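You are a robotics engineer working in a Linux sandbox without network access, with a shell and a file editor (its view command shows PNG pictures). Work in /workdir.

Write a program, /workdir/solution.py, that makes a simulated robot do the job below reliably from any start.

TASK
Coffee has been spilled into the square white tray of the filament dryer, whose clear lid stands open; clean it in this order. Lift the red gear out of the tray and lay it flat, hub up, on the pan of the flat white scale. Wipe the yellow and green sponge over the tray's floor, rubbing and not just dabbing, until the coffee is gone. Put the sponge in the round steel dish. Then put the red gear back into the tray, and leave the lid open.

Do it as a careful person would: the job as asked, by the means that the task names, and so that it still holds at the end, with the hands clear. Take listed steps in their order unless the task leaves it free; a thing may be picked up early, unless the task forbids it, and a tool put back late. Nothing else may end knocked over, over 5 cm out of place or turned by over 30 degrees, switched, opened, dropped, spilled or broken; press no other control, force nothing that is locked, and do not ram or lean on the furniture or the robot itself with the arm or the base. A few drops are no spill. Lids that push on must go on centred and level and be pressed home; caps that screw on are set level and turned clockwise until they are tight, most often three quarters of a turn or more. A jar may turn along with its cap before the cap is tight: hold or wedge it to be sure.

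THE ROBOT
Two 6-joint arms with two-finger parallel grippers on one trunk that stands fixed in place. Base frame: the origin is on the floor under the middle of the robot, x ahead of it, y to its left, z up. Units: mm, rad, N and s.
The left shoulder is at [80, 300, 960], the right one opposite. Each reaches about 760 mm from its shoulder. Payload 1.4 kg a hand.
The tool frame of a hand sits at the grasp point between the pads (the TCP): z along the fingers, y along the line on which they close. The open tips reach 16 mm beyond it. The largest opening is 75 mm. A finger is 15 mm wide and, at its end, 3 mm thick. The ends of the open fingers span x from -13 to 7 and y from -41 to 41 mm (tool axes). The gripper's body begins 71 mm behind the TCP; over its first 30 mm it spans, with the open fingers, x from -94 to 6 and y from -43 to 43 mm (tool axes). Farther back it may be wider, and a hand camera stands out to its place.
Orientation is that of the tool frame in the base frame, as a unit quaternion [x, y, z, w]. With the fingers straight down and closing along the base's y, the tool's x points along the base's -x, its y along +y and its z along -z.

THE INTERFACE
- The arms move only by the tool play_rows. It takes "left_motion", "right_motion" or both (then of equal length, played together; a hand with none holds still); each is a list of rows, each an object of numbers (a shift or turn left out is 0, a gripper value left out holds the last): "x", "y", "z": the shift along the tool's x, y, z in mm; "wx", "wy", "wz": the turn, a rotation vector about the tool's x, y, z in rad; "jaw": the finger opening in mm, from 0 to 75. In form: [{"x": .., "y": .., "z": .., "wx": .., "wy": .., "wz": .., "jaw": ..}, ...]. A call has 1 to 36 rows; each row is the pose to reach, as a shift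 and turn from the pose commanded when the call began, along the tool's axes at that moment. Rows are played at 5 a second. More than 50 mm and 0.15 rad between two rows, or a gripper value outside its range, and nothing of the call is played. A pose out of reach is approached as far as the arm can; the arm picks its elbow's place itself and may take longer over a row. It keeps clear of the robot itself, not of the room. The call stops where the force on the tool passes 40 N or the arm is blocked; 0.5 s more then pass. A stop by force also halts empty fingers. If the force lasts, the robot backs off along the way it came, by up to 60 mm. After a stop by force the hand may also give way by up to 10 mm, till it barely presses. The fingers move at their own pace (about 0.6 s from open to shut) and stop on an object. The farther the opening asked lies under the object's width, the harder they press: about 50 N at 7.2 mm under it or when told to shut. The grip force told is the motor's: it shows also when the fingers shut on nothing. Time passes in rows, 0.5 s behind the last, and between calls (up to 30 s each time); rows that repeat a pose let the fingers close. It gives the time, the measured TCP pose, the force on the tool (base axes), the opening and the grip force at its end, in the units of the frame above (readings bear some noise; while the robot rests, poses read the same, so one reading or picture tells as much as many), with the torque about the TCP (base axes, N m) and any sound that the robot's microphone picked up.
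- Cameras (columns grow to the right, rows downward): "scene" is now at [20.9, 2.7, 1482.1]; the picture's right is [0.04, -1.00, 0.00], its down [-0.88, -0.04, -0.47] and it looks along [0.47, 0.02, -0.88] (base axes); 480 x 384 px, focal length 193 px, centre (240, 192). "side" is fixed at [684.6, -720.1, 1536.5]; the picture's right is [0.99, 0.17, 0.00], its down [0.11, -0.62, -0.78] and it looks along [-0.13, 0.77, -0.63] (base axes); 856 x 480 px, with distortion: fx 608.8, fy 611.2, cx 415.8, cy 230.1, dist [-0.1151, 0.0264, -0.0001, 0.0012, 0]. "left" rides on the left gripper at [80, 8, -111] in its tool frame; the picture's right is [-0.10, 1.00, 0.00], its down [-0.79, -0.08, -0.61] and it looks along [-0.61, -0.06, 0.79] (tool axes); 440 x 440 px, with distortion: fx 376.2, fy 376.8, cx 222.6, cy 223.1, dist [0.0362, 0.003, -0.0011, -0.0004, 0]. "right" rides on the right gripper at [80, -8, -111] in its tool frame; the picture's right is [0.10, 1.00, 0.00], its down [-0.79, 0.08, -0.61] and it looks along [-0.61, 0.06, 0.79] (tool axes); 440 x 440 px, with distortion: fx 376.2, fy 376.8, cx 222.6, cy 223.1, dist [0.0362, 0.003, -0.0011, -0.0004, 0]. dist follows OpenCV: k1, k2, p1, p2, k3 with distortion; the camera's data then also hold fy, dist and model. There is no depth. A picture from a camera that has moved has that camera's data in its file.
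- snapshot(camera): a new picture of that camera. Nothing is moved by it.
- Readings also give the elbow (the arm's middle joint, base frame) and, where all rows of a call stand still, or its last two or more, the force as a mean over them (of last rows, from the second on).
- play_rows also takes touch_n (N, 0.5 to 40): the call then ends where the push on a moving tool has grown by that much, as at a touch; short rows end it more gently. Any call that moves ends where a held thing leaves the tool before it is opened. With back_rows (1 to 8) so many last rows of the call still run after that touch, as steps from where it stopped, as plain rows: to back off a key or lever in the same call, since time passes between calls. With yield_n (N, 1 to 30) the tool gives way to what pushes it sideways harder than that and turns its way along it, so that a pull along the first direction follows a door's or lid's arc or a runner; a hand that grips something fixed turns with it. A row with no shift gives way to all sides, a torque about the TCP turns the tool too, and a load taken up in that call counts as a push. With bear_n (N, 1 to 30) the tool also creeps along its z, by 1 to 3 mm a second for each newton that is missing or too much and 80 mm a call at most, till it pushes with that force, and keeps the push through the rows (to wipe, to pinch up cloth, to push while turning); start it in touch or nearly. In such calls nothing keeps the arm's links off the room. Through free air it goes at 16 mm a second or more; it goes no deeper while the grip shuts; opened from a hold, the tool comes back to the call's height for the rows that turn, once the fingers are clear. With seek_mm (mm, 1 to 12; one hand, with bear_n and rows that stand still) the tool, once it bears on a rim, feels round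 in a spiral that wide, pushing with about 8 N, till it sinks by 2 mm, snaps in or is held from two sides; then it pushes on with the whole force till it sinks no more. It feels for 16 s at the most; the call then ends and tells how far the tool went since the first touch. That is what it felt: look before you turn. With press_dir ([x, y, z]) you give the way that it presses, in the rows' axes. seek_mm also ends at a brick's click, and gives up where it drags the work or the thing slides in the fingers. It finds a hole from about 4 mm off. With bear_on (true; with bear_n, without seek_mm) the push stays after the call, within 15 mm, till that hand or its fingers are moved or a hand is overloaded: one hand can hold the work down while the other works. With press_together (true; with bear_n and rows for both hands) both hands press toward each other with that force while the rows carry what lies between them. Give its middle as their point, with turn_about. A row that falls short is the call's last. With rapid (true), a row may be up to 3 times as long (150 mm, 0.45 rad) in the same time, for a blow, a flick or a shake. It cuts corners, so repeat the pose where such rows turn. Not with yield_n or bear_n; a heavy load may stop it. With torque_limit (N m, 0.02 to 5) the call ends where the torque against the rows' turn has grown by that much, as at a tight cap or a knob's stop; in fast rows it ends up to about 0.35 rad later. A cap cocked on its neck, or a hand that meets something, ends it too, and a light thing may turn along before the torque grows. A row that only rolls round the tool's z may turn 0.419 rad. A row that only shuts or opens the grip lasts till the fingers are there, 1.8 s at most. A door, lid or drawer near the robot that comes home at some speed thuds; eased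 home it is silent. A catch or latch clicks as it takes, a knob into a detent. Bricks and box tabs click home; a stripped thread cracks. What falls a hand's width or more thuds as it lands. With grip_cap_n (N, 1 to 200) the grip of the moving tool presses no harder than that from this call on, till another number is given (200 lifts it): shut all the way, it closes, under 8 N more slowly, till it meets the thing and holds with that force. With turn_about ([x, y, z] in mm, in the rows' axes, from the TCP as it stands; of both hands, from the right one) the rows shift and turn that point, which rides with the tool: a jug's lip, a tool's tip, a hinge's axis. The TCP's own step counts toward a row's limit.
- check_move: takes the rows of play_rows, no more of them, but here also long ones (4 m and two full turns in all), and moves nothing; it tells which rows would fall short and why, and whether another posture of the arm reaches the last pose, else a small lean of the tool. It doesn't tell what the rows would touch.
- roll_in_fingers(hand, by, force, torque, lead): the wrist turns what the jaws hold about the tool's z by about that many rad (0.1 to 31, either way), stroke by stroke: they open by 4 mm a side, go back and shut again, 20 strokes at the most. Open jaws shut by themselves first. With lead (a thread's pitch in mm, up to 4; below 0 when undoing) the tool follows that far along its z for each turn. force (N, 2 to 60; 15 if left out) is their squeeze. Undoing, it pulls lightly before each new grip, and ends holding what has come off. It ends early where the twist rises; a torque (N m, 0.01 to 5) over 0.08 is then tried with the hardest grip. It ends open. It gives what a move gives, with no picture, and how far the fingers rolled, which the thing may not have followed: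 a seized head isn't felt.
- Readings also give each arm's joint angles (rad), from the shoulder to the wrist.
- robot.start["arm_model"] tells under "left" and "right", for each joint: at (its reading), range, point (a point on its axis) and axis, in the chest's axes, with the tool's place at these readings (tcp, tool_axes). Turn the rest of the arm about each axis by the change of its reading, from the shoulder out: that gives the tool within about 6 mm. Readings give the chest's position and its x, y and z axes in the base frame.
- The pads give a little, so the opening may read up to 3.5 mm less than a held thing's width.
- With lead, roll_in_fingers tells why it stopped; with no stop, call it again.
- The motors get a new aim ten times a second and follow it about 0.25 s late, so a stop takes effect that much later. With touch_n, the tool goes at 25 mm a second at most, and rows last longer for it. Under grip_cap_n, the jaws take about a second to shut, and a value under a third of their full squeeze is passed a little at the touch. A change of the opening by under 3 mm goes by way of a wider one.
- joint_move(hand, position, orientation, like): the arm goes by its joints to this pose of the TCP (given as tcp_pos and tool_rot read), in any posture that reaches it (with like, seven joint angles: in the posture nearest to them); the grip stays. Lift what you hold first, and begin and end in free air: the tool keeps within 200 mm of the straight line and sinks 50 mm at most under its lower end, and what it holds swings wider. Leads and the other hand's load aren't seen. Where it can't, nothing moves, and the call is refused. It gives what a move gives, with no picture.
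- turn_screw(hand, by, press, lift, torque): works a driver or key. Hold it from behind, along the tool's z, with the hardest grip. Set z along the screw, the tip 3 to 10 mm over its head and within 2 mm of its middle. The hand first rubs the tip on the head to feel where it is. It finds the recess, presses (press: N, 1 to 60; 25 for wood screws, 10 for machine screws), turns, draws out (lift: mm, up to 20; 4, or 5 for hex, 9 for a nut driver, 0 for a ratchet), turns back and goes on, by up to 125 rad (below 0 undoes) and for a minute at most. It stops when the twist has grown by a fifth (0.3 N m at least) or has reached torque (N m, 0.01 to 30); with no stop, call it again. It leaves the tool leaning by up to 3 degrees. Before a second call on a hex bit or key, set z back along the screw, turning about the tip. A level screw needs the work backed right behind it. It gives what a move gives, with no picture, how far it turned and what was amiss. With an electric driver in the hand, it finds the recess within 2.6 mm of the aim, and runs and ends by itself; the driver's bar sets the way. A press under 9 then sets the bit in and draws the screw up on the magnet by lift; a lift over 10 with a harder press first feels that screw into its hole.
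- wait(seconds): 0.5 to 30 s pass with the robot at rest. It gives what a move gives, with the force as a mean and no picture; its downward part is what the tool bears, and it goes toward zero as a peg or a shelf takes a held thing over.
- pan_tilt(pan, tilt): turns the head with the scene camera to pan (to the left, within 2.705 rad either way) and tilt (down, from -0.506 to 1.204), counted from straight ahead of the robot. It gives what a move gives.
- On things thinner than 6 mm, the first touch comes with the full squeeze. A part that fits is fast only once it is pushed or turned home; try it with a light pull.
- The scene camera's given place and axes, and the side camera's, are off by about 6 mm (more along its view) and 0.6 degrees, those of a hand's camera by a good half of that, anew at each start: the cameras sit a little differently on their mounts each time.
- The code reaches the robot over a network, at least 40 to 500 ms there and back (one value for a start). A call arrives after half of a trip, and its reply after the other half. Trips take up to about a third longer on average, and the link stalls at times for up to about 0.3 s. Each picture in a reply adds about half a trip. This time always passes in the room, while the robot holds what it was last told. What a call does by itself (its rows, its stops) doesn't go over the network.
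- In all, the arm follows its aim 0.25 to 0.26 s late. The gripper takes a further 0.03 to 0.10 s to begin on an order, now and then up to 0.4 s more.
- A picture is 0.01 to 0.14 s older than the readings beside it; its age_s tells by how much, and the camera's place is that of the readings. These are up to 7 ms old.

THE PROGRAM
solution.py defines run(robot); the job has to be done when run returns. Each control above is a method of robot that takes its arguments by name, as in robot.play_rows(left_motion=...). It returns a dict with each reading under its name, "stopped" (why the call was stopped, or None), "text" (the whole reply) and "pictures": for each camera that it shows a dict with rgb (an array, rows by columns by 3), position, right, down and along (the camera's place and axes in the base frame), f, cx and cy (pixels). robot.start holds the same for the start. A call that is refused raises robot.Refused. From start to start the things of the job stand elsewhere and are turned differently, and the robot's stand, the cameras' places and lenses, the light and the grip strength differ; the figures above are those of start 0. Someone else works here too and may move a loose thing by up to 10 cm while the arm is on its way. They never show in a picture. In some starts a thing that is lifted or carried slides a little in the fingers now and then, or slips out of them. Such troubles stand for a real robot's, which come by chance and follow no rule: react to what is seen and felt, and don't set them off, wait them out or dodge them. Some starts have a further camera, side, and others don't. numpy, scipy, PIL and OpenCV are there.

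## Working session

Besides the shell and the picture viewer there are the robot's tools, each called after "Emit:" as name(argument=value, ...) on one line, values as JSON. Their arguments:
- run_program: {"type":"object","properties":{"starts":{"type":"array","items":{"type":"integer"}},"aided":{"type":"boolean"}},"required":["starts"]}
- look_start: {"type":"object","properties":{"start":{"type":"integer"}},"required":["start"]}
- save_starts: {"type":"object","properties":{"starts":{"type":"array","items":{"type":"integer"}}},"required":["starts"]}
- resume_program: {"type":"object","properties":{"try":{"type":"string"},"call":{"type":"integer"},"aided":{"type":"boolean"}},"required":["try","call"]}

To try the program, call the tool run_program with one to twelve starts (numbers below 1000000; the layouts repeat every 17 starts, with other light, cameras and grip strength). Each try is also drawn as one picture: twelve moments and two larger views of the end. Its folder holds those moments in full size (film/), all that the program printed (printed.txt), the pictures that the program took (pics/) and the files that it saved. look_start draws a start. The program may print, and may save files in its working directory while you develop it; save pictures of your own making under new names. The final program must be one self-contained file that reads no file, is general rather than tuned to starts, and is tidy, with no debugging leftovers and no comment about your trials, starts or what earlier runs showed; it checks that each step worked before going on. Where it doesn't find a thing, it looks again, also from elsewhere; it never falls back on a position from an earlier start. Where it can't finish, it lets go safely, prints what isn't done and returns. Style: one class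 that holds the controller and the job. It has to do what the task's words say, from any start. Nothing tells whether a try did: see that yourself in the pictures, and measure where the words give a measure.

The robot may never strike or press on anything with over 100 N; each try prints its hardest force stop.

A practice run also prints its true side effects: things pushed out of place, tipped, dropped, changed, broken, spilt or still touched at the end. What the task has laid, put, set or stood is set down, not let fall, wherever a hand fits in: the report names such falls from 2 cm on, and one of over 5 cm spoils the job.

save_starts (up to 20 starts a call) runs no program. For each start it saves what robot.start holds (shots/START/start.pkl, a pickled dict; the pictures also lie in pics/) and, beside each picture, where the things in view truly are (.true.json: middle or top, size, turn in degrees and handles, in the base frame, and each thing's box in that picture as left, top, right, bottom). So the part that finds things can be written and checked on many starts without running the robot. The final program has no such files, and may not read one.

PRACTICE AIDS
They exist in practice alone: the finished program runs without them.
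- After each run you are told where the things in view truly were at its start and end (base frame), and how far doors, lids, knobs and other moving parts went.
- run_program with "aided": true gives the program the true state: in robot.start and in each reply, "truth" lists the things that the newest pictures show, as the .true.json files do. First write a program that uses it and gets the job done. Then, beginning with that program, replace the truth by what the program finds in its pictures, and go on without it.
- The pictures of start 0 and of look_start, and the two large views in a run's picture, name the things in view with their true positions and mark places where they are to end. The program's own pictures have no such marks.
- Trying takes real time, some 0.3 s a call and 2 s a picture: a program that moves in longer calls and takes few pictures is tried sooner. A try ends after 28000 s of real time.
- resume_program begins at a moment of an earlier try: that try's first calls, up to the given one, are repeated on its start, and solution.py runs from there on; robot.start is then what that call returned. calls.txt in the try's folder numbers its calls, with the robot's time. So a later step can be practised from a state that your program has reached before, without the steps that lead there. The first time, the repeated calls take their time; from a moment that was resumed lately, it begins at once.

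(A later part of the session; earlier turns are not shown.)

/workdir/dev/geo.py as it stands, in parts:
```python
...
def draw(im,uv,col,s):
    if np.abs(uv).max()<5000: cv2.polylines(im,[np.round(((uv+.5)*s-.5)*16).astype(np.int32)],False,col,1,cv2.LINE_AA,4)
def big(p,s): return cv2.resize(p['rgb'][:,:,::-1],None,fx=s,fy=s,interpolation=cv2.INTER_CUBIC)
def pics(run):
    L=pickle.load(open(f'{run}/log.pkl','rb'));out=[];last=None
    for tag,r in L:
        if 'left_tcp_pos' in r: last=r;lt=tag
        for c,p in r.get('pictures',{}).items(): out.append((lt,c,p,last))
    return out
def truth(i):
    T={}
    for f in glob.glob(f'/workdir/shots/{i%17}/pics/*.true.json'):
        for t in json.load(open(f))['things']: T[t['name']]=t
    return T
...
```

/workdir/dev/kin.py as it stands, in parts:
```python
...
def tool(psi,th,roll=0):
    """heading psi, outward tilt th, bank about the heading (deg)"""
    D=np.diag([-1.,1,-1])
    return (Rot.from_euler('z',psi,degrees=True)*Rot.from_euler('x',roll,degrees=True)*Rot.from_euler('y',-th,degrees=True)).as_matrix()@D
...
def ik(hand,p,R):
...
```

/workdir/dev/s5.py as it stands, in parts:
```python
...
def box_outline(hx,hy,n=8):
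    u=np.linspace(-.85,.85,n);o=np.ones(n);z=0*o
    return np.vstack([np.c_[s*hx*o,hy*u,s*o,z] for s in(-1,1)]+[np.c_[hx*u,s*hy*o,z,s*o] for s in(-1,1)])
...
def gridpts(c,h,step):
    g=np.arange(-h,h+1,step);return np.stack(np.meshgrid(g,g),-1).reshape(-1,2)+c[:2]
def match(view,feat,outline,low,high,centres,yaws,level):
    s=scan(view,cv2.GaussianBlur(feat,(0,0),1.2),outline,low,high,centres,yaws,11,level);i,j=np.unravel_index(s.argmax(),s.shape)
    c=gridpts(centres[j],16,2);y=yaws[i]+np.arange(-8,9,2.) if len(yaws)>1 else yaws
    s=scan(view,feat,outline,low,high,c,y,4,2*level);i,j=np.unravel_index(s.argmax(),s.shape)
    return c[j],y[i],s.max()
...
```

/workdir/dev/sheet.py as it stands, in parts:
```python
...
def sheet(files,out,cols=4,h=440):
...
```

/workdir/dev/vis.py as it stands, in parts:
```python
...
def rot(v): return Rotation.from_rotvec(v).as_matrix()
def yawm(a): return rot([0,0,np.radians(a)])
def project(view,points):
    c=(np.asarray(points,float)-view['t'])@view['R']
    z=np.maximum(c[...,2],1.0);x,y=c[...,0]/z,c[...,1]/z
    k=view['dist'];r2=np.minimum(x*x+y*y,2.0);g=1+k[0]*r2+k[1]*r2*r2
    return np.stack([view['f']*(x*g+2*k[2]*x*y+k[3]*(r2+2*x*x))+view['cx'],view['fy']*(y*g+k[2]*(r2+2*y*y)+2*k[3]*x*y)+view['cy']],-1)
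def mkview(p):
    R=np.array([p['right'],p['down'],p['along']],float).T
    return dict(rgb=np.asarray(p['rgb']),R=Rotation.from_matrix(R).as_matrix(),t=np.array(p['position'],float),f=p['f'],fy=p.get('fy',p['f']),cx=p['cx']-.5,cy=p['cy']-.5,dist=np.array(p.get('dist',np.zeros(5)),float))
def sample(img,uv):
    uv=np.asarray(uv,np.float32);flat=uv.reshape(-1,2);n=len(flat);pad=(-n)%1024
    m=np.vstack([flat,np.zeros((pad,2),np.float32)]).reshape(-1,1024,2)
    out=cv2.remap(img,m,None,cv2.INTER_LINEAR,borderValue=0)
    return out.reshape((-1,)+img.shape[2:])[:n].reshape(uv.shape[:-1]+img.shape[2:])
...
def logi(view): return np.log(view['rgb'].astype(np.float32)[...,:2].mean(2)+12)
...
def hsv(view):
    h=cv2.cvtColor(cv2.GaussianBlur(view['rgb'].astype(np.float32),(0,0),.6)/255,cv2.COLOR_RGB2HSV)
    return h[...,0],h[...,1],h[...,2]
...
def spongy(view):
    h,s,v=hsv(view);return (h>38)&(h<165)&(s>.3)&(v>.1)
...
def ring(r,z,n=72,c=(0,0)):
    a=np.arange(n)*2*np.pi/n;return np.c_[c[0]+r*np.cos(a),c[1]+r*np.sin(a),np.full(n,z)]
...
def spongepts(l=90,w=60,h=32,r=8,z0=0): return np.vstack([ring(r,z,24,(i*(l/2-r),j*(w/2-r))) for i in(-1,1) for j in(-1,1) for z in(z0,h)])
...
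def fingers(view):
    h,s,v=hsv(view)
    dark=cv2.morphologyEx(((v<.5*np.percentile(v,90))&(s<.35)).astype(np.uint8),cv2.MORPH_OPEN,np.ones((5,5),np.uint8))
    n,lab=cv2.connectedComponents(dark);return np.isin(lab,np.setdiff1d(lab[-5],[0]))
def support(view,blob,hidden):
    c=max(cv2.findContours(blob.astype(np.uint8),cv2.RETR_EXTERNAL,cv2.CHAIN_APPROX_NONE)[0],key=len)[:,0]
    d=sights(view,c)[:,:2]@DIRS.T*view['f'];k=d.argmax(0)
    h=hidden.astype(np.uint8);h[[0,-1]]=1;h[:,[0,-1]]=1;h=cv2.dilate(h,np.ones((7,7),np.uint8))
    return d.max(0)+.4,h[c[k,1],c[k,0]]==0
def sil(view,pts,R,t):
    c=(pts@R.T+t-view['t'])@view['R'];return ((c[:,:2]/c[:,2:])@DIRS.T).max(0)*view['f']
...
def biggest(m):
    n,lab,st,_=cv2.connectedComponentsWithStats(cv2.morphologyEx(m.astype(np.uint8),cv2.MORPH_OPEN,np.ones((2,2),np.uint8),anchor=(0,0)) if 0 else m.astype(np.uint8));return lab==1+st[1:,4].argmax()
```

```bash
cd /workdir; cat > dev/s10.py <<'E'
import sys;sys.path.insert(0,'dev')
src=open('dev/s5.py').read().split('for s,p in allp')[0];exec(src)
def arc(r,z,deg): a=np.radians(deg);return np.c_[r*np.cos(a),r*np.sin(a),np.full(len(a),z)]
def dish_pairs(g,rf=58,zf=772,rr=72):
    both=lambda a,b:np.r_[np.arange(a,b+1,10.),-np.arange(a,b+1,10.)]
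    f,s,t=both(25,175),both(45,115),both(5,25)
    return np.stack([np.vstack([arc(rf-g,zf,f),arc(rr+g,802,s),arc(rr-4,802,t)]),np.vstack([arc(rf+g,zf,f),arc(rr-g,802,s),arc(rr-24,802,t)])])
def scan2(view,feat,free,pairs,centres,yaws,level):
    out=[]
    for a in yaws:
        uv=project(view,(pairs@yawm(a).T)[:,None]+np.c_[centres,0*centres[:,0]][:,None]);f=sample(feat,uv);w=sample(free,uv).min(0)
        out.append((w*np.tanh((f[0]-f[1])/level)).sum(1)/np.maximum(w.sum(1),.7*w.shape[1]))
    return np.array(out)
R=[];ims=[]
for s,p in allp:
    v=mkview(p);T=truth(s);L=np.log(v['rgb'].astype(np.float32)+8);warm=L[...,0]-L[...,2];t0=time.time()
    d=np.array(T['dryer chamber']['top'][:2])
    c,a,q=match(v,warm,box_outline(95,95),760,845,gridpts(d+[20,-15],90,10),np.arange(-90,0,10.),.04);e=c-d
    box=np.array([[i*98,j*98,z] for i in(-1,1) for j in(-1,1) for z in(760,845)])@yawm(a).T+np.r_[c,0]
    free=np.ones(warm.shape,np.float32);cv2.fillConvexPoly(free,cv2.convexHull(project(v,box).round().astype(np.int32)),0)
    g=gridpts(c,400,6);g=g[(np.abs((g-c)@yawm(a)[:2,:2]).max(1)>150)&(g[:,0]>250)]
    feat=L.mean(2)-1.5*warm
    S=scan2(v,cv2.GaussianBlur(feat,(0,0),.8),free,dish_pairs(8),g,[-25,-10],.15).max(0)
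    # floor: even and of middle brightness
    fl=sample(L.mean(2),project(v,np.vstack([ring(r,772,12) for r in(12,28,44)])+np.c_[g,0*g[:,0]][:,None]))
    bench=np.median(sample(L.mean(2),project(v,ring(160,760,40,c))))
    dev=np.abs(fl-np.median(fl,1)[:,None]).mean(1);lev=np.median(fl,1)-bench
    S2=S-np.maximum(np.abs(lev+.25)-.25,0)
    b=g[S2.argmax()]
    far=np.linalg.norm(g-b,axis=1)>40;k=np.flatnonzero(far)[S2[far].argmax()]
    g2=gridpts(b,12,1.5);az=np.degrees(np.arctan2(*(b-v['t'][:2])[::-1]));S3=scan2(v,feat,free,dish_pairs(5),g2,[az],.3)[0];b=g2[S3.argmax()]
    R.append(np.r_[s,b-T["marble dish"]["centre"][:2]-e,S2.max(),S2[k],g[k]-c,dev[S2.argmax()],dev[k],lev[S2.argmax()],lev[k]])
R=np.array(R);np.set_printoptions(precision=2,suppress=True,linewidth=200)
print(R)
E
python dev/s10.py
```

```text
[[ 101.     -4.     -0.5     0.54    0.4   236.     86.      0.02    0.11   -0.35   -0.31]
 [ 102.     -7.     -3.      0.73    0.45  230.     80.      0.04    0.18   -0.28   -0.27]
 [ 103.     -0.5    -3.5     0.7     0.48  398.    158.      0.03    0.03   -0.36   -0.21]
 [ 104.     -4.5     3.5     0.62    0.49  392.    164.      0.04    0.02   -0.33   -0.2 ]
 [ 105.     -1.     -4.      0.73    0.46  158.    -82.      0.04    0.1    -0.28   -0.1 ]
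 [ 106.     -5.     -3.      0.61    0.52  158.    -82.      0.04    0.09   -0.31   -0.03]
 [ 107.     -4.5    -1.      0.57    0.44  170.    -40.      0.04    0.33   -0.25   -0.19]
 [ 108.     -5.5    -1.5     0.81    0.44  164.   -100.      0.04    0.13   -0.29   -0.28]
 [ 109.      3.5    -2.5     0.56    0.45  176.   -106.      0.05    0.12   -0.32   -0.37]
 [ 110.     -5.5    -1.      0.61    0.46  272.   -178.      0.04    0.26   -0.3     0.  ]
 [ 111.     -0.5    -4.5     0.72    0.46  176.   -118.      0.05    0.15   -0.29   -0.12]
 [ 112.     -2.     -2.5     0.88    0.51 -184.    386.      0.04    0.18   -0.29   -0.01]
 [   0.     -4.     -1.5     0.7     0.46  230.     80.      0.05    0.12   -0.28   -0.27]
 [   1.     -2.     -3.5     0.71    0.47  170.    -58.      0.04    0.2    -0.27   -0.13]
 [   2.     -4.5     0.5     0.64    0.45   86.   -346.      0.04    0.1    -0.31    0.03]
 [   3.     -4.      2.      0.67    0.49   80.    182.      0.04    0.36   -0.24   -0.11]
 [   4.     -0.5    -4.5     0.74    0.53   98.    182.      0.03    0.34   -0.2    -0.11]
 [   5.     -4.5    -2.5     0.48    0.42  188.   -118.      0.04    0.13   -0.28   -0.36]
 [   6.     -7.     -3.      0.87    0.5   170.   -112.      0.04    0.12   -0.27   -0.29]
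 [   7.     -4.     -1.      0.51    0.44  176.   -112.      0.06    0.13   -0.27   -0.4 ]
 [   8.     47.    248.      0.67    0.55  104.    164.      0.21    0.48   -0.25   -0.41]
 [   9.     -5.      0.      0.65    0.46  158.    -76.      0.04    0.11   -0.29   -0.04]
 [  10.      4.     -8.5     0.82    0.42  260.   -178.      0.04    0.12   -0.24    0.03]
 [  11.     -2.      0.5     0.77    0.44 -106.   -190.      0.05    0.12   -0.21    0.01]
 [  12.     -6.     -5.      0.72    0.49  236.     80.      0.04    0.2    -0.23   -0.28]
 [  13.      7.     -4.5     0.76    0.5   182.   -118.      0.04    0.15   -0.25   -0.32]
 [  14.     -4.5    -0.5     0.77    0.48  224.     80.      0.03    0.12   -0.3    -0.24]
 [  15.      5.5    -4.5     0.83    0.46  230.     80.      0.04    0.13   -0.18   -0.27]
 [  16.     -1.     -2.      0.59    0.39 -172.   -154.      0.02    0.23   -0.34   -0.03]]
```

```bash
cd /workdir; cat > dev/s11.py <<'E'
import sys;sys.path.insert(0,'dev')
from geo import pics,truth,big,draw;from sheet import sheet
from vis import *
ims=[]
for s in (102,103,106):
    for tag,c,p,r in pics(f'runs/003_start{s}'):
        if tag in('scale','trayR') :
            v=mkview(p);Rt=Rotation.from_quat(r[c+'_tool_rot']).as_matrix();tcp=np.array(r[c+'_tcp_pos']);im=big(p,3);o=r[c+'_opening']/2
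            print(c,((v['t']-tcp)@Rt).round(1),o,p['f'],p['cx'],p['cy'])
            for sg in(-1,1):
                for pts in([[6,o,-40],[6,o,16],[-2,o,16],[-13,o,0]],[[6,o,16],[6,o+3,16],[-2,o+3,16]]):
                    draw(im,project(v,np.array(pts)*[1,sg,1]@Rt.T+tcp),(0,255,0),3)
            ims.append((f'{s}{tag}',im[400:900,200:1100].copy()))
sheet(ims,'v/a.png',2,500)
E
python dev/s11.py
```

```text
left [  79.4    7.8 -111.3] 37.55 376.2 222.6 223.1
right [  80.4   -8.  -110.5] 37.55 376.2 222.6 223.1
left [  79.5    8.4 -111.3] 37.65 376.2 222.6 223.1
right [  79.7   -8.  -111.1] 37.55 376.2 222.6 223.1
left [  81.6    8.7 -111.4] 37.5 376.2 222.6 223.1
right [  80.4   -7.4 -111.6] 37.5 376.2 222.6 223.1
```

View /workdir/v/a.png

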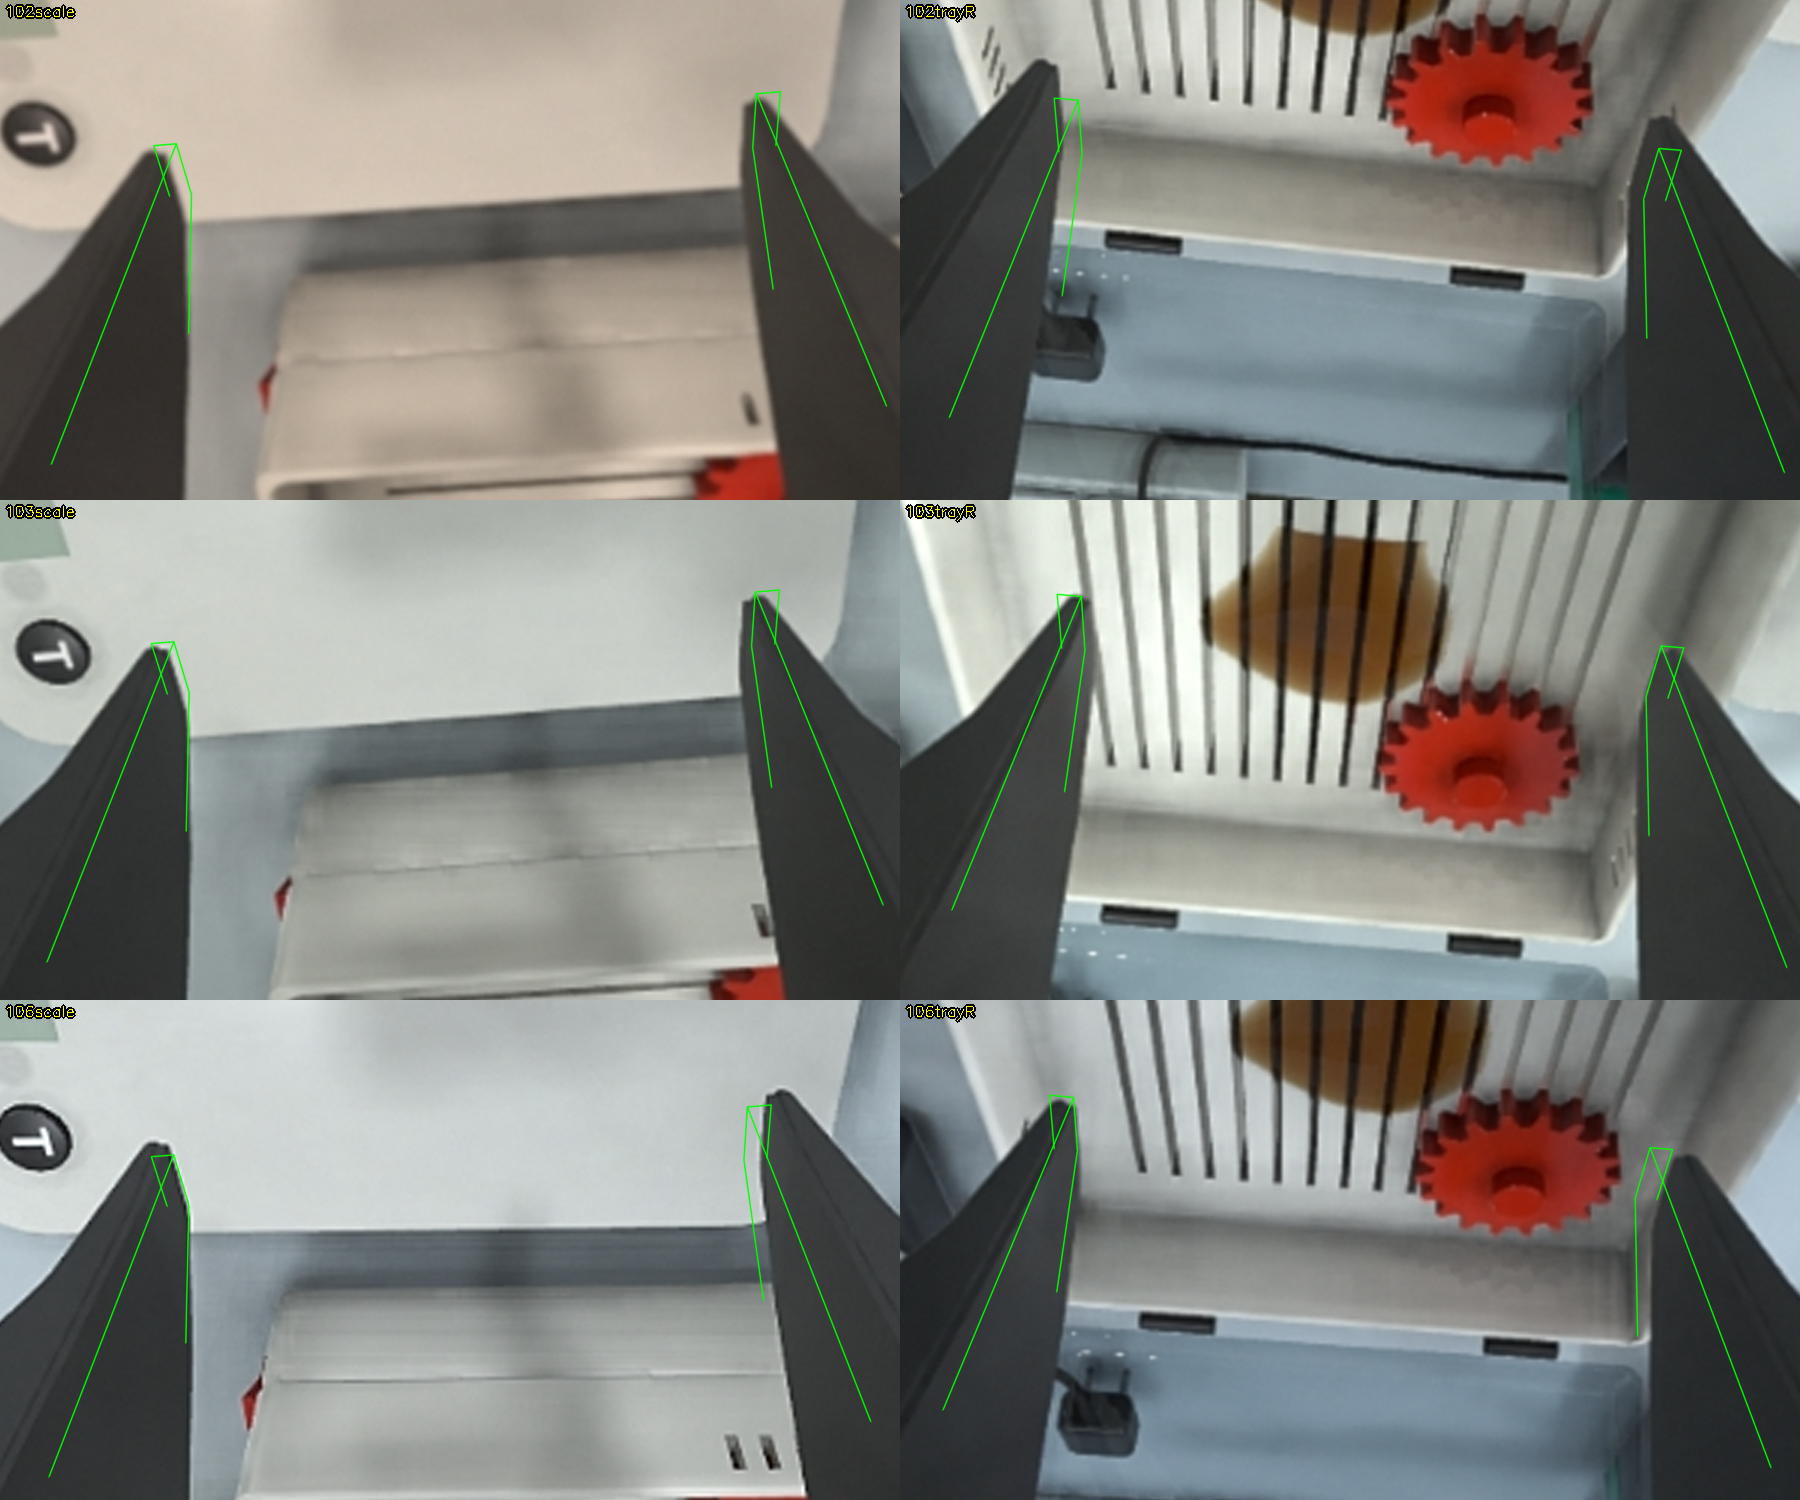

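```bash
cd /workdir; cat > dev/s12.py <<'E'
import sys;sys.path.insert(0,'dev')
from geo import pics,truth,big,draw;from sheet import sheet
from vis import *
import pickle
from scipy.optimize import minimize
V=[]
for s in range(101,113):
    P=pics(f'runs/003_start{s}');mount={}
    st=pickle.load(open(f'runs/003_start{s}/log.pkl','rb'))[0][1]
    for c in('left','right'):
        v=mkview(st['pictures'][c]);Rt=Rotation.from_quat(st[c+'_tool_rot']).as_matrix();mount[c]=(Rt.T@v['R'],(v['t']-st[c+'_tcp_pos'])@Rt)
    if s<103: print(mount,st['pictures']['left']['right'],st['pictures']['left']['position'])
    for tag,c,p,r in P:
        if c!='scene' and r[c+'_opening']>70:
            v=mkview(p);v['R'],v['t']=mount[c];V.append((s,c,tag,v,cv2.GaussianBlur(logi(v),(0,0),.8),r[c+'_opening']/2))
def outline(x,o,sg):
    outer=np.linspace([6.5,o+x[0],15],[6.5,o+x[1],-8],10);inner=np.linspace([x[2],o,14],[x[3],o,-8],10);tip=np.array([[6.5,o+x[4],x[5]]]*4)
    P=np.vstack([outer,inner,tip]);N=np.array([[0,1,0]]*10+[[0,-1,0]]*10+[[1,0,1]]*4)
    return P*[1,sg,1],N*[1,sg,1]
def score(v,f,x,o,sg,sh):
    P,N=outline(x,o,sg);uv=project(v,P);n=project(v,P+N)-uv;n*=2/np.linalg.norm(n,axis=1)[:,None]
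    q=uv+sh[:,None];return np.tanh((sample(f,q+n)-sample(f,q-n))/1.2).mean(1)
def grid(h,st): g=np.arange(-h,h+.01,st);return np.stack(np.meshgrid(g,g),-1).reshape(-1,2)
x=np.array([2.5,8,-3,-17,1,15.5])
for it in range(4):
    S=[]
    for s,c,tag,v,f,o in V:
        for sg in(-1,1):
            g=grid(22,1);b=g[score(v,f,x,o,sg,g).argmax()];g=b+grid(1,.25);q=score(v,f,x,o,sg,g);S.append((s,c,tag,v,f,o,sg,g[q.argmax()],q.max()))
    good=[k for k in S if k[8]>.45]
    m={(c,sg):np.mean([np.median([k[7] for k in good if k[:2]==(s,c) and k[6]==sg],0) for s in range(101,113)],0) for c in('left','right') for sg in(-1,1)}
    print(x.round(2),np.mean([k[8] for k in S]),len(good),len(S),{k:v.round(1) for k,v in m.items()})
    mm={sg:np.array([sg*(m['left',1][0]+m['right',1][0]-m['left',-1][0]-m['right',-1][0])/4,np.mean([v[1] for v in m.values()])]) for sg in(-1,1)}
    if it<3: x=minimize(lambda x:-np.mean([score(k[3],k[4],x,k[5],k[6],(k[7]-mm[k[6]])[None])[0] for k in good[::2]]),x,method='Powell',options=dict(xtol=.02,ftol=1e-4,maxiter=4)).x
for s in range(101,113):
    for c in('left','right'):
        print(s,c,' | '.join('%s %s %.2f %s %.2f'%(a[2],a[7],a[8],b[7],b[8]) for a,b in zip(S[::2],S[1::2]) if a[:2]==(s,c) and a[2] in('trayL','scale','trayR','spongeHi'))) if s<107 else 0
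E
python dev/s12.py
```

```text
{'left': (array([[-0.09838321, -0.78520213, -0.61137415],
       [ 0.99514806, -0.07698251, -0.06127021],
       [ 0.00104438, -0.61443576,  0.78896616]]), array([  80.49578671,    8.92728529, -111.19650129])), 'right': (array([[ 0.0963522 , -0.78629385, -0.61029356],
       [ 0.99534564,  0.07723662,  0.05763302],
       [ 0.00182052, -0.6130061 ,  0.79007607]]), array([  80.92909162,   -7.4458109 , -111.55636257]))} [0.0964 0.9953 0.0057] [318.2 311.  995.3]Traceback (most recent call last):
  File "/workdir/dev/s12.py", line 14, in <module>
    if c!='scene' and r[c+'_opening']>70:
                      ~^^^^^^^^^^^^^^
KeyError: 'side_opening'
```

```bash
cd /workdir; cat > dev/s13.py <<'E'
import sys;sys.path.insert(0,'dev')
from geo import pics;from vis import *;import pickle
np.set_printoptions(precision=3,suppress=True,linewidth=200)
for c in('left','right'):
  for kind in('start','later'):
    M=[]
    if kind=='start': L=[(st['pictures'][c],st) for st in[pickle.load(open(f'shots/{s}/start.pkl','rb')) for s in range(17)]]
    else: L=[(p,r) for s in range(101,113) for tag,cc,p,r in pics(f'runs/003_start{s}')[4:] if cc==c]
    for p,st in L:
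        v=mkview(p);Rt=Rotation.from_quat(st[c+'_tool_rot']).as_matrix();M.append(np.r_[np.degrees(Rotation.from_matrix(Rt.T@v['R']).as_rotvec()),(v['t']-st[c+'_tcp_pos'])@Rt])
    print(c,kind,np.mean(M,0),np.std(M,0),np.radians(np.mean(M,0)[:3]).round(4).tolist())
import json
for s in range(4):
    st=pickle.load(open(f'shots/{s}/start.pkl','rb'));print(st['pictures']['left']['position'],st['pictures']['left']['along'],st['left_tcp_pos'],st['left_tool_rot'],st['left_joint angles'])
E
python dev/s13.py
```

```text
left start [ -28.451  -31.373   91.743   80.759    7.853 -111.227] [0.063 0.073 0.064 0.596 0.631 0.205] [-0.4966, -0.5476, 1.6012]
left later [ -28.476  -31.36    91.755   80.144    7.914 -111.251] [0.08  0.089 0.073 0.575 0.675 0.316] [-0.497, -0.5473, 1.6014]
right start [ -30.563  -27.72    81.078   80.527   -8.136 -111.212] [0.078 0.071 0.061 0.508 0.424 0.159] [-0.5334, -0.4838, 1.4151]
right later [ -30.596  -27.747   81.07    80.193   -7.908 -111.144] [0.097 0.093 0.081 0.459 0.507 0.423] [-0.534, -0.4843, 1.4149]
[317.9 307.3 996.5] [ 0.612 -0.06  -0.789] [397.5, 300.1, 885.1] [0.005, 1.0, 0.004, 0.001] [0.003, 0.468, 0.0, 1.627, 1.045, 1.58, -0.005]
[316.9 306.  996.1] [ 0.611 -0.072 -0.788] [397.3, 296.9, 885.2] [0.006, 1.0, -0.004, 0.002] [0.007, 0.466, 0.0, 1.628, 1.044, 1.564, -0.005]
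[318.  307.2 996.1] [ 0.614 -0.061 -0.787] [398.5, 299.7, 885.3] [0.005, 1.0, 0.003, 0.003] [0.005, 0.466, 0.0, 1.627, 1.042, 1.578, -0.005]
[ 147.1  158.7 1145.8] [ 0.608 -0.069 -0.791] [227.3, 148.8, 1034.9] [0.002, 1.0, -0.005, -0.001] [0.616, -0.031, 0.0, 1.639, 1.531, 1.562, 0.613]
```

```bash
cd /workdir; python - <<'E'
s=open('dev/s12.py').read()
s=s.replace("if c!='scene' and r[c+'_opening']>70:","if c in mount and r[c+'_opening']>70:")
s=s.replace("mount[c]=(Rt.T@v['R'],(v['t']-st[c+'_tcp_pos'])@Rt)","mount[c]=(rot({'left':(-0.497,-0.5473,1.6014),'right':(-0.534,-0.4843,1.4149)}[c]),np.array([80.2,7.9 if c=='left' else -7.9,-111.2]))")
s=s.replace("    if s<103: print(mount,st['pictures']['left']['right'],st['pictures']['left']['position'])\n","")
open('dev/s12.py','w').write(s)
E
time python dev/s12.py
```

```text
numpy/_core/fromnumeric.py:3860: RuntimeWarning: Mean of empty slice.
  return _methods._mean(a, axis=axis, dtype=dtype,
numpy/_core/_methods.py:144: RuntimeWarning: invalid value encountered in scalar divide
  ret = ret.dtype.type(ret / rcount)
Traceback (most recent call last):
  File "/workdir/dev/s12.py", line 30, in <module>
    m={(c,sg):np.mean([np.median([k[7] for k in good if k[:2]==(s,c) and k[6]==sg],0) for s in range(101,113)],0) for c in('left','right') for sg in(-1,1)}
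              ~~~~~~~^^^^^^^^^^^^^^^^^^^^^^^^^^^^^^^^^^^^^^^^^^^^^^^^^^^^^^^^^^^^^^^^^^^^^^^^^^^^^^^^^^^^^^^^^^^^
ValueError: setting an array element with a sequence. The requested array has an inhomogeneous shape after 1 dimensions. The detected shape was (12,) + inhomogeneous part.

real	0m4.017s
user	0m3.539s
sys	0m0.682s
```

```bash
cd /workdir; sed -i 's/good=\[k for k in S if k\[8\]>.45\]/good=[k for k in S if k[8]>=np.median([j[8] for j in S if j[:2]==k[:2] and j[6]==k[6]])]/' dev/s12.py; time python dev/s12.py
```

```text
[  2.5   8.   -3.  -17.    1.   15.5] 0.41354215 144 264 {('left', -1): array([0.2, 2.6]), ('left', 1): array([-1.2,  3.4]), ('right', -1): array([1.5, 3.1]), ('right', 1): array([-1.4,  2.7])}
[  2.2    6.34  -4.92 -23.01   1.69  13.7 ] 0.48037437 144 264 {('left', -1): array([-1.2,  0. ]), ('left', 1): array([-0.4,  0.2]), ('right', -1): array([0.7, 0. ]), ('right', 1): array([-0.1,  0. ])}
[  2.22   6.35  -4.92 -23.01   1.69  13.7 ] 0.4804994 144 264 {('left', -1): array([-1.2,  0.1]), ('left', 1): array([-0.4,  0.2]), ('right', -1): array([0.7, 0.1]), ('right', 1): array([-0.1,  0.1])}
[  2.26   6.31  -4.93 -23.     1.7   13.7 ] 0.48071676 144 264 {('left', -1): array([-1.2,  0.1]), ('left', 1): array([-0.4,  0.2]), ('right', -1): array([0.7, 0.1]), ('right', 1): array([-0.1,  0.1])}
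101 left scale [-16.25   1.25] 0.63 [-11.75   3.  ] 0.56 | trayL [-16.25   1.5 ] 0.41 [-12.5   2.5] 0.46
101 right spongeHi [-5.75 -2.25] 0.54 [-10.  -1.] 0.49 | trayR [-5.75 -2.25] 0.43 [-10.25  -1.5 ] 0.42
102 left scale [-3.25 -0.75] 0.60 [-4.5   0.25] 0.49 | trayL [-3.5  -0.25] 0.54 [-5.25 -0.75] 0.35
102 right spongeHi [ -6.5  -13.75] 0.57 [ -3.5  -12.75] 0.62 | trayR [ -6.25 -14.5 ] 0.46 [ -3.5  -12.75] 0.50
103 left scale [-2.25 -2.25] 0.67 [-5.75 -1.75] 0.57 | trayL [-2.25 -2.25] 0.56 [-5.5 -1.5] 0.52
103 right spongeHi [ 4.75 -1.25] 0.48 [-0.5 -1.5] 0.45 | trayR [ 4.5 -0.5] 0.64 [-0.25 -1.  ] 0.45
104 left scale [9.5  2.25] 0.62 [7.75 1.5 ] 0.52 | trayL [9.5 2. ] 0.56 [8. 2.] 0.45
104 right spongeHi [-4.   -3.75] 0.60 [-5.75 -3.75] 0.68 | trayR [-4.   -3.75] 0.60 [-5.25 -2.75] 0.48
105 left scale [ 4.75 -2.25] 0.64 [ 6.75 -3.75] 0.53 | trayL [ 5.25 -3.5 ] 0.51 [ 6.75 -3.75] 0.43
105 right spongeHi [2.25 4.75] 0.54 [1.5 4. ] 0.60 | trayR [2.25 4.75] 0.59 [1.25 3.75] 0.51
106 left scale [-2.25 -4.25] 0.65 [ 2.75 -4.  ] 0.55 | trayL [-2.25 -4.25] 0.55 [ 2.75 -4.  ] 0.40
106 right spongeHi [-0.5  0. ] 0.49 [4.75 0.25] 0.69 | trayR [ 0.   -0.75] 0.54 [4.75 0.  ] 0.50
real	0m27.484s
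user	0m27.046s
sys	0m0.648s
```

```bash
cd /workdir; ls runs/003_start101 runs/003_start101/pics | head -60; head -c 1500 runs/003_start101/calls.txt; echo; cat runs/003_start101/printed.txt | head -40; python - <<'E'
import pickle
L=pickle.load(open('runs/003_start101/log.pkl','rb'));print(L[2][1]['text']);print(L[2][1].keys())
E
```

```text
runs/003_start101:
calls.txt
film
film.png
log.pkl
pics
printed.txt
solution.py

runs/003_start101/pics:
000_left.json
000_left.png
000_right.json
000_right.png
000_scene.json
000_scene.png
000_side.json
000_side.png
004_scene.json
004_scene.png
006_left.json
006_left.png
008_left.json
008_left.png
011_left.json
011_left.png
013_left.json
013_left.png
018_right.json
018_right.png
020_right.json
020_right.png
023_right.json
023_right.png
025_right.json
025_right.png
027_right.json
027_right.png
029_right.json
029_right.png
030_scene.json
030_scene.png
1 1.2 s pan_tilt
2 2.8 s play_rows
3 4.2 s play_rows
4 4.2 s snapshot
5 6.2 s play_rows
6 6.3 s snapshot
7 8.1 s play_rows
8 8.1 s snapshot
9 9.5 s play_rows
10 9.6 s snapshot
11 10.6 s play_rows
12 10.6 s snapshot
13 12.4 s play_rows
14 14.6 s play_rows
15 16.8 s play_rows
16 16.8 s snapshot
17 18.2 s play_rows
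18 18.3 s snapshot
19 19.9 s play_rows
20 19.9 s snapshot
21 21.3 s play_rows
22 21.4 s snapshot
23 23.4 s play_rows
24 23.4 s snapshot
25 24.6 s play_rows
26 24.7 s snapshot
27 24.8 s snapshot

parkL left t 2.8 n 4 err [ 1.3  1.1 -1. ] [0.1 0.  0.1] F [4.3, -0.7, -0.7] open 75.3 0.0 stop None [] 3.5s
parkR right t 4.2 n 3 err [ 3.1  0.7 -0.8] [-0.3  0.   0. ] F [3.7, -0.4, 1.0] open 74.8 0.1 stop None [] 2.3s
scale left t 6.2 n 6 err [-1.2  0.8  2.5] [-0.4 -0.4  0.4] F [-10.7, 4.1, -2.1] open 75.3 0.1 stop None [] 3.5s
  th 0
trayL left t 8.1 n 4 err [-5.6 -0.5 -5.7] [ 0.6  1.1 -0.2] F [-2.5, 0.2, -2.4] open 75.3 0.0 stop None [] 3.6s
  th 24
gear70 left t 9.5 n 2 err [-1.3 -2.2 -8.5] [0.3 1.1 0.2] F [1.7, -2.1, -0.3] open 75.3 0.0 stop None [] 3.0s
  th 31
gear45 left t 10.6 n 1 err [-0.8  0.2  0.6] [-0.2  0.1 -0.1] F [-11.3, 4.0, -2.1] open 40.1 0.0 stop None [] 1.7s
  th 31
out left t 12.4 n 5 err [-2.4 -1.8 -5.7] [-0.3  0.4 -0.1] F [1.7, -1.2, 0.0] open 75.0 0.1 stop None [] 3.0s
parkL left t 14.6 n 7 err [-0.6  0.9 -2. ] [-0.2  0.  -0.7] F [3.1, 0.2, 1.0] open 75.0 0.1 stop None [] 3.7s
spongeHi right t 16.8 n 7 err [-0.2 -2.1  3.4] [ 0.1 -0.   0.1] F [-4.9, -3.0, -1.4] open 74.8 0.1 stop None [] 4.7s
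  th 10
spongeLo right t 18.2 n 3 err [ 1.  -1.  -3.7] [0.  0.9 0.1] F [7.0, 3.6, 0.1] open 74.8 0.1 stop None [] 2.4s
  th 30
via right t 19.9 n 4 err [-1.5  0.7  2.9] [-0.  -0.5 -0.3] F [-10.0, -1.8, -2.5] open 74.8 0.2 stop None [] 2.5s
  th 20
dish right t 21.3 n 3 err [-1.7 -1.1  4.1] [ 0.1 -0.3  0.3] F [-6.3, -1.0, -0.5] open 74.8 0.0 stop None [] 2.1s
  th 14
trayR right t 23.4 n 6 err [-1.2 -1.   4.4] [ 0.1 -0.4 -0.6] F [-13.8, -6.7, -4.9] open 74.8 0.1 stop None [] 4.3s
  th 24
trayR2 right t 24.6 n 2 err [ 1.6 -4.2  7.6] [-0.2 -0.6 -0.4] F [-2.9, -1.8, 0.6] open 74.8 0.1 stop None [] 2.1s
  th 37
time_s: 2.8
left_tcp_pos: [291.3, 321.1, 959.0]
left_tool_rot: [-0.001, 1.0, 0.001, 0.0]
left_ft_force: [4.3, -0.7, -0.7]
left_wrist_torque: [0.03, -0.04, 0.02]
left_opening: 75.3
left_grip_force: 0.0
left_joint angles: [-0.075, 0.019, 0.0, 1.89, 1.234, 1.573, -0.073]
left_elbow: [85.8, 300.4, 1225.2]
right_tcp_pos: [396.7, -302.3, 884.4]
right_tool_rot: [-0.002, 1.0, -0.003, 0.0]
right_ft_force: [0.2, -0.3, 0.0]
right_wrist_torque: [0.03, -0.04, 0.0]
right_opening: 74.8
right_grip_force: 0.0
right_joint angles: [-0.002, 0.466, 0.0, 1.63, 1.045, 1.578, -0.005]
right_elbow: [200.7, -297.5, 1193.1]
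left joints allow a turn about the tool's z of: [2.094, -2.269]
chest position: [0.1, 0.0, 959.9]
chest axes: [[1.0, 0.0, 0.0], [0.0, 1.0, 0.0], [0.0, 0.0, 1.0]]
head pan, tilt: [-0.002, 0.948]
dict_keys(['stopped', 'text', 'time_s', 'left_tcp_pos', 'left_tool_rot', 'left_ft_force', 'left_wrist_torque', 'left_opening', 'left_grip_force', 'left_joint angles', 'left_elbow', 'right_tcp_pos', 'right_tool_rot', 'right_ft_force', 'right_wrist_torque', 'right_opening', 'right_grip_force', 'right_joint angles', 'right_elbow', "left joints allow a turn about the tool's z of", 'chest position', 'chest axes', 'head pan, tilt', 'truth', 'pictures'])
```

```bash
cd /workdir; cat > dev/s14.py <<'E'
import sys,time;sys.path.insert(0,'dev')
from geo import pics,truth,draw,big;from sheet import sheet
from vis import *
import pickle
res=pickle.load(open('v/tray.pkl','rb'));ims=[]
f=lambda a:' '.join('%.1f'%x for x in a)
def green(view):
    h,s,v=hsv(view);return (h>75)&(h<160)&(s>.25)&(v>.06)
SP=[]
for s in range(101,113):
    T=truth(s)
    for tag,c,p,r in pics(f'runs/003_start{s}'):
        v=mkview(p)
        if tag.startswith('sponge') and c!='scene':
            w,dt=res[s,'trayR'][6],res[s,'trayR'][4];tcp=np.array(r['right_tcp_pos']);Rt=Rotation.from_quat(r['right_tool_rot']).as_matrix()
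            dR=rot(Rt@np.radians(w));v['R']=dR@v['R'];v['t']=tcp+dt+dR@(v['t']-tcp)
            cs=np.array(T['sponge']['corners'])[:,:2];e=max([cs[1]-cs[0],cs[2]-cs[1]],key=np.linalg.norm)
            c0=np.r_[T['sponge']['centre'][:2],760];b=biggest(green(v));b2=biggest(spongy(v))
            SP.append((v,support(v,b,fingers(v)),support(v,b2,fingers(v)),yawm(np.degrees(np.arctan2(e[1],e[0]))),c0))
            if tag=='spongeLo' :
                h,sa,va=hsv(v);print(s,np.percentile(h[b],[2,50,98]).round(),np.percentile(sa[b],[2,50]).round(2),np.percentile(h[b2&~b],[10,50,90]).round(),np.percentile(sa[b2&~b],[10,50]).round(2),np.percentile(va[b2&~b],[10,50]).round(2))
                im=big(p,2);b=cv2.resize(b.astype(np.uint8),None,fx=2,fy=2,interpolation=0);cv2.drawContours(im,cv2.findContours(b,0,1)[0],-1,(255,0,255));ims.append((str(s),im[:520,140:740]))
def allres(x):
    o=[]
    for i,(v,a,b,R,c) in enumerate(SP):
        y=x[5+6*i:11+6*i];o+=[(sil(v,spongepts(x[0],x[1],32,x[2],x[3]),rot(y[:3])@R,c+y[3:])-a[0])[a[1]],(sil(v,spongepts(x[0],x[1],32,x[2],x[4]),rot(y[:3])@R,c+y[3:])-b[0])[b[1]],y/[.015,.015,.015,4,4,4]]
    return np.concatenate(o)
q=least_squares(allres,np.r_[96,64,8,25,3,np.zeros(6*len(SP))],loss='soft_l1',max_nfev=15,x_scale=np.r_[1,1,1,1,1,[.01,.01,.01,1,1,1]*len(SP)])
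print(q.x[:5],np.median(np.abs(q.fun)),q.x[5:].reshape(-1,6).mean(0).round(3),q.x[5:].reshape(-1,6).std(0).round(3))
sheet(ims[:8],'v/a.png',4,390)
E
python dev/s14.py
```

```text
101 [116. 134. 138.] [0.31 0.4 ] [49. 51. 52.] [0.48 0.55] [0.42 0.56]
102 [120. 133. 137.] [0.32 0.4 ] [49. 50. 52.] [0.52 0.58] [0.23 0.35]
103 [120. 135. 140.] [0.33 0.41] [51. 52. 54.] [0.48 0.53] [0.47 0.6 ]
104 [118. 133. 137.] [0.32 0.39] [47. 48. 50.] [0.49 0.58] [0.48 0.59]
105 [117. 131. 135.] [0.31 0.37] [46. 47. 49.] [0.51 0.58] [0.33 0.52]
106 [122. 141. 149.] [0.34 0.42] [51. 52. 54.] [0.49 0.53] [0.23 0.35]
107 [120. 140. 147.] [0.32 0.39] [50. 51. 52.] [0.45 0.51] [0.46 0.62]
108 [120. 132. 136.] [0.32 0.38] [48. 49. 50.] [0.49 0.55] [0.46 0.61]
109 [124. 143. 150.] [0.35 0.42] [50. 51. 53.] [0.47 0.53] [0.35 0.49]
110 [116. 130. 134.] [0.31 0.39] [47. 49. 50.] [0.54 0.59] [0.22 0.36]
111 [116. 136. 140.] [0.32 0.41] [50. 51. 53.] [0.51 0.57] [0.22 0.34]
112 [115. 130. 133.] [0.31 0.38] [47. 48. 50.] [0.5  0.57] [0.46 0.62]
[94.61871092 62.98420117  7.86284627 29.30485651  5.89265974] 0.22705883182906206 [-2.000e-03 -1.000e-02  0.000e+00  2.655e+00 -2.184e+00 -1.651e+00] [1.900e-02 3.900e-02 7.000e-03 7.213e+00 4.734e+00 2.585e+00]
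```

View /workdir/v/a.png

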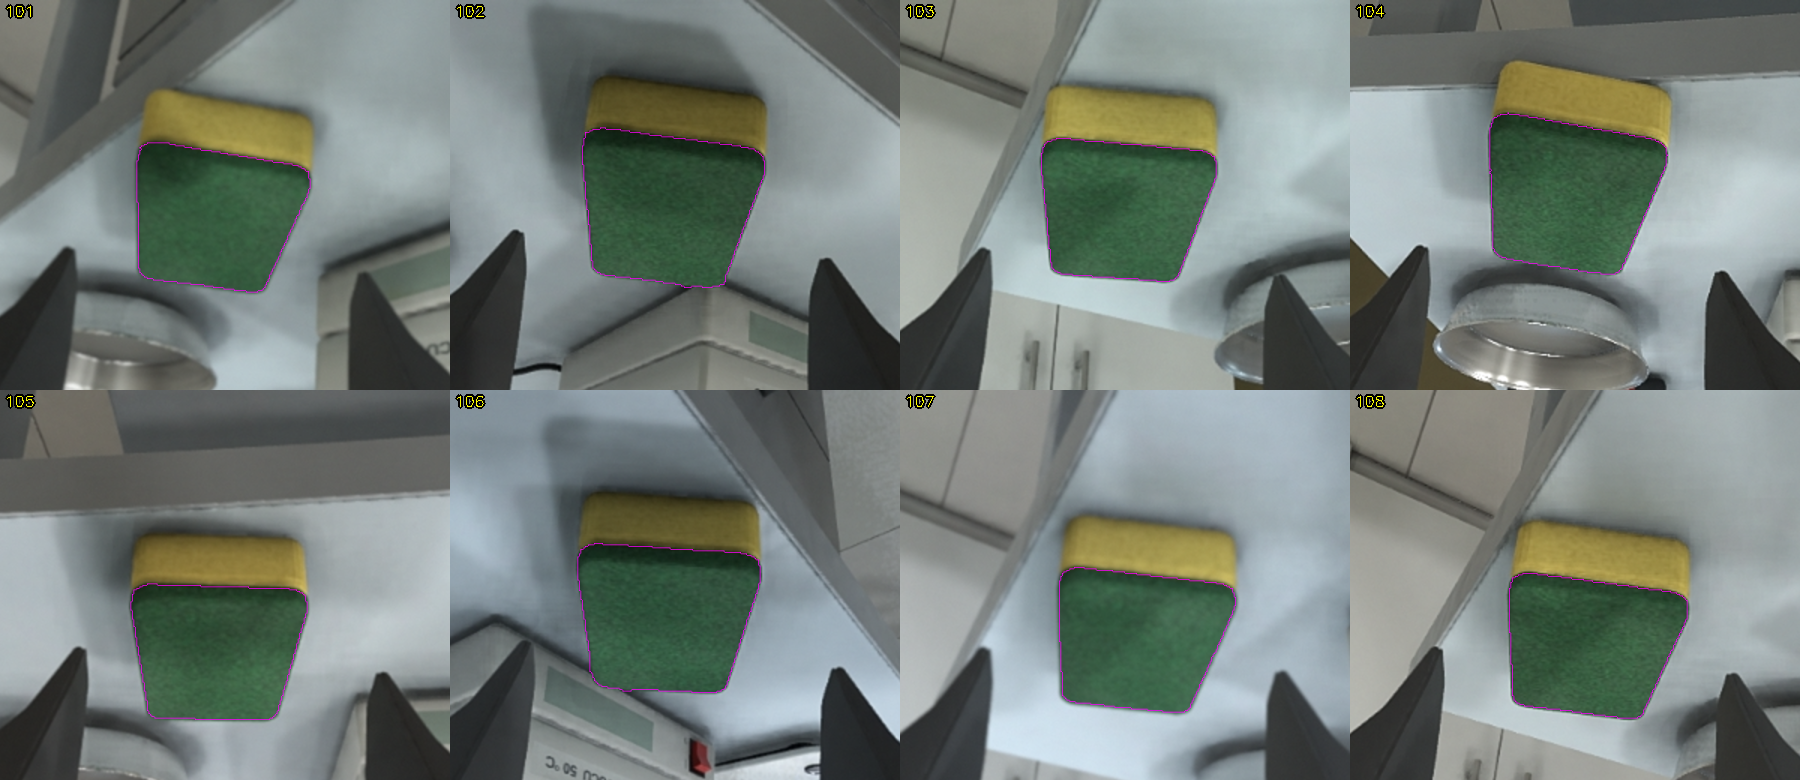

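```bash
cd /workdir; cat > dev/o4.py <<'E'
import sys;sys.path.insert(0,'dev')
from kin import *;from geo import truth
def yawm(a): return Rot.from_euler('z',a,degrees=True).as_matrix()
HAND=np.array([[x,s*y,z,r] for s in(-1,1) for x,y,z,r in((0,40,12,5),(-8,42,-10,14),(-20,40,-40,20),(-14,25,-85,22),(-74,25,-85,22))]+[[91,-8,-121,19],[45,0,-121,14],[-44,0,-140,38],[-44,0,-190,40]])
def clear(p,R,d,dish):
    P=HAND[2:,:3]@R.T+p;r=HAND[2:,3];P=HAND[:,:3]@R.T+p;r=HAND[:,3]
    q=(P-d)@yawm(-45);a=np.linalg.norm(np.maximum(np.c_[np.abs(q[:,:2])-95,P[:,2]-845],0),axis=1)-r
    b=np.linalg.norm(np.maximum(np.c_[np.linalg.norm(P[:,:2]-dish[:2],axis=1)-75,P[:,2]-802],0),axis=1)-r
    return a.min(),b.min(),(P[10:,2]-r[10:]-760).min()
def ok(p,R,sl=8):
    k=ik('right',p,R);return k['slack']>sl and -70<k['pitch']<98 and abs(k['yaw'])<84 and abs(k['roll'])<112
u=lambda a:np.array([np.cos(np.radians(a)),np.sin(np.radians(a)),0])
for s in range(17):
    T=truth(s);d=np.array(T['dryer chamber']['top']);dish=np.array(T['marble dish']['centre']);sp=np.array(T['sponge']['centre']);cs=np.array(T['sponge']['corners'])[:,:2]
    e=max([cs[1]-cs[0],cs[2]-cs[1]],key=np.linalg.norm);a=np.degrees(np.arctan2(e[1],e[0]));rad=np.degrees(np.arctan2(sp[1]+300,sp[0]-60));a=(a-rad+90)%180-90+rad
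    out=[]
    for off in(0,15):
        tt=min(t for t in range(80) if all(ok(d+[0,0,z]-off*u(40)+k*u(-50),tool(40,t)) for z in(20,85) for k in(-30,30)))
        rd=np.degrees(np.arctan2(dish[1]+300,dish[0]-60))
        td=min([t for t in range(80) if all(ok(np.r_[dish[:2],z]-(off+5)*u(rd),tool(rd,t),4) for z in(795,840))]+[99])
        good=[t for t in range(0,60) if all(ok(np.r_[sp[:2],z]-off*u(a),tool(a,t)) for z in(780,830)) and min(clear(np.r_[sp[:2],780]-off*u(a),tool(a,t),d,dish))>8]
        out.append(f'off{off}: tray {tt} dish {td} pick {good[:1]}-{good[-1:]}')
    print(s,'rel',round(a-rad),round(np.hypot(sp[0]-60,sp[1]+300)),' | '.join(out))
E
python dev/o4.py
```

```text
0 rel 60 534 off0: tray 41 dish 63 pick [20]-[50] | off15: tray 38 dish 58 pick [16]-[50]
1 rel -31 481 off0: tray 30 dish 40 pick [1]-[50] | off15: tray 27 dish 37 pick [0]-[50]
2 rel 17 453 off0: tray 28 dish 33 pick [0]-[50] | off15: tray 25 dish 30 pick [0]-[50]
3 rel 24 521 off0: tray 41 dish 54 pick [12]-[50] | off15: tray 38 dish 50 pick [9]-[50]
4 rel 70 474 off0: tray 41 dish 43 pick [5]-[50] | off15: tray 38 dish 40 pick [1]-[50]
5 rel -36 524 off0: tray 44 dish 70 pick [13]-[50] | off15: tray 41 dish 63 pick [10]-[50]
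6 rel -32 596 off0: tray 56 dish 99 pick [33]-[50] | off15: tray 52 dish 70 pick [29]-[50]
7 rel 21 519 off0: tray 33 dish 45 pick [12]-[50] | off15: tray 30 dish 41 pick [8]-[50]
8 rel 68 459 off0: tray 39 dish 39 pick [3]-[50] | off15: tray 36 dish 35 pick [0]-[50]
9 rel 72 503 off0: tray 44 dish 57 pick [7]-[50] | off15: tray 41 dish 53 pick [3]-[50]
10 rel -10 481 off0: tray 39 dish 39 pick [2]-[50] | off15: tray 36 dish 36 pick [0]-[50]
11 rel 34 482 off0: tray 39 dish 51 pick [5]-[50] | off15: tray 36 dish 47 pick [0]-[50]
12 rel -32 479 off0: tray 41 dish 62 pick [1]-[50] | off15: tray 38 dish 57 pick [0]-[50]
13 rel 67 434 off0: tray 30 dish 38 pick [2]-[50] | off15: tray 27 dish 35 pick [0]-[50]
14 rel 2 455 off0: tray 30 dish 39 pick [0]-[50] | off15: tray 27 dish 35 pick [0]-[50]
15 rel -38 505 off0: tray 41 dish 47 pick [8]-[50] | off15: tray 38 dish 43 pick [4]-[50]
16 rel -24 493 off0: tray 44 dish 39 pick [5]-[50] | off15: tray 41 dish 36 pick [1]-[50]
```

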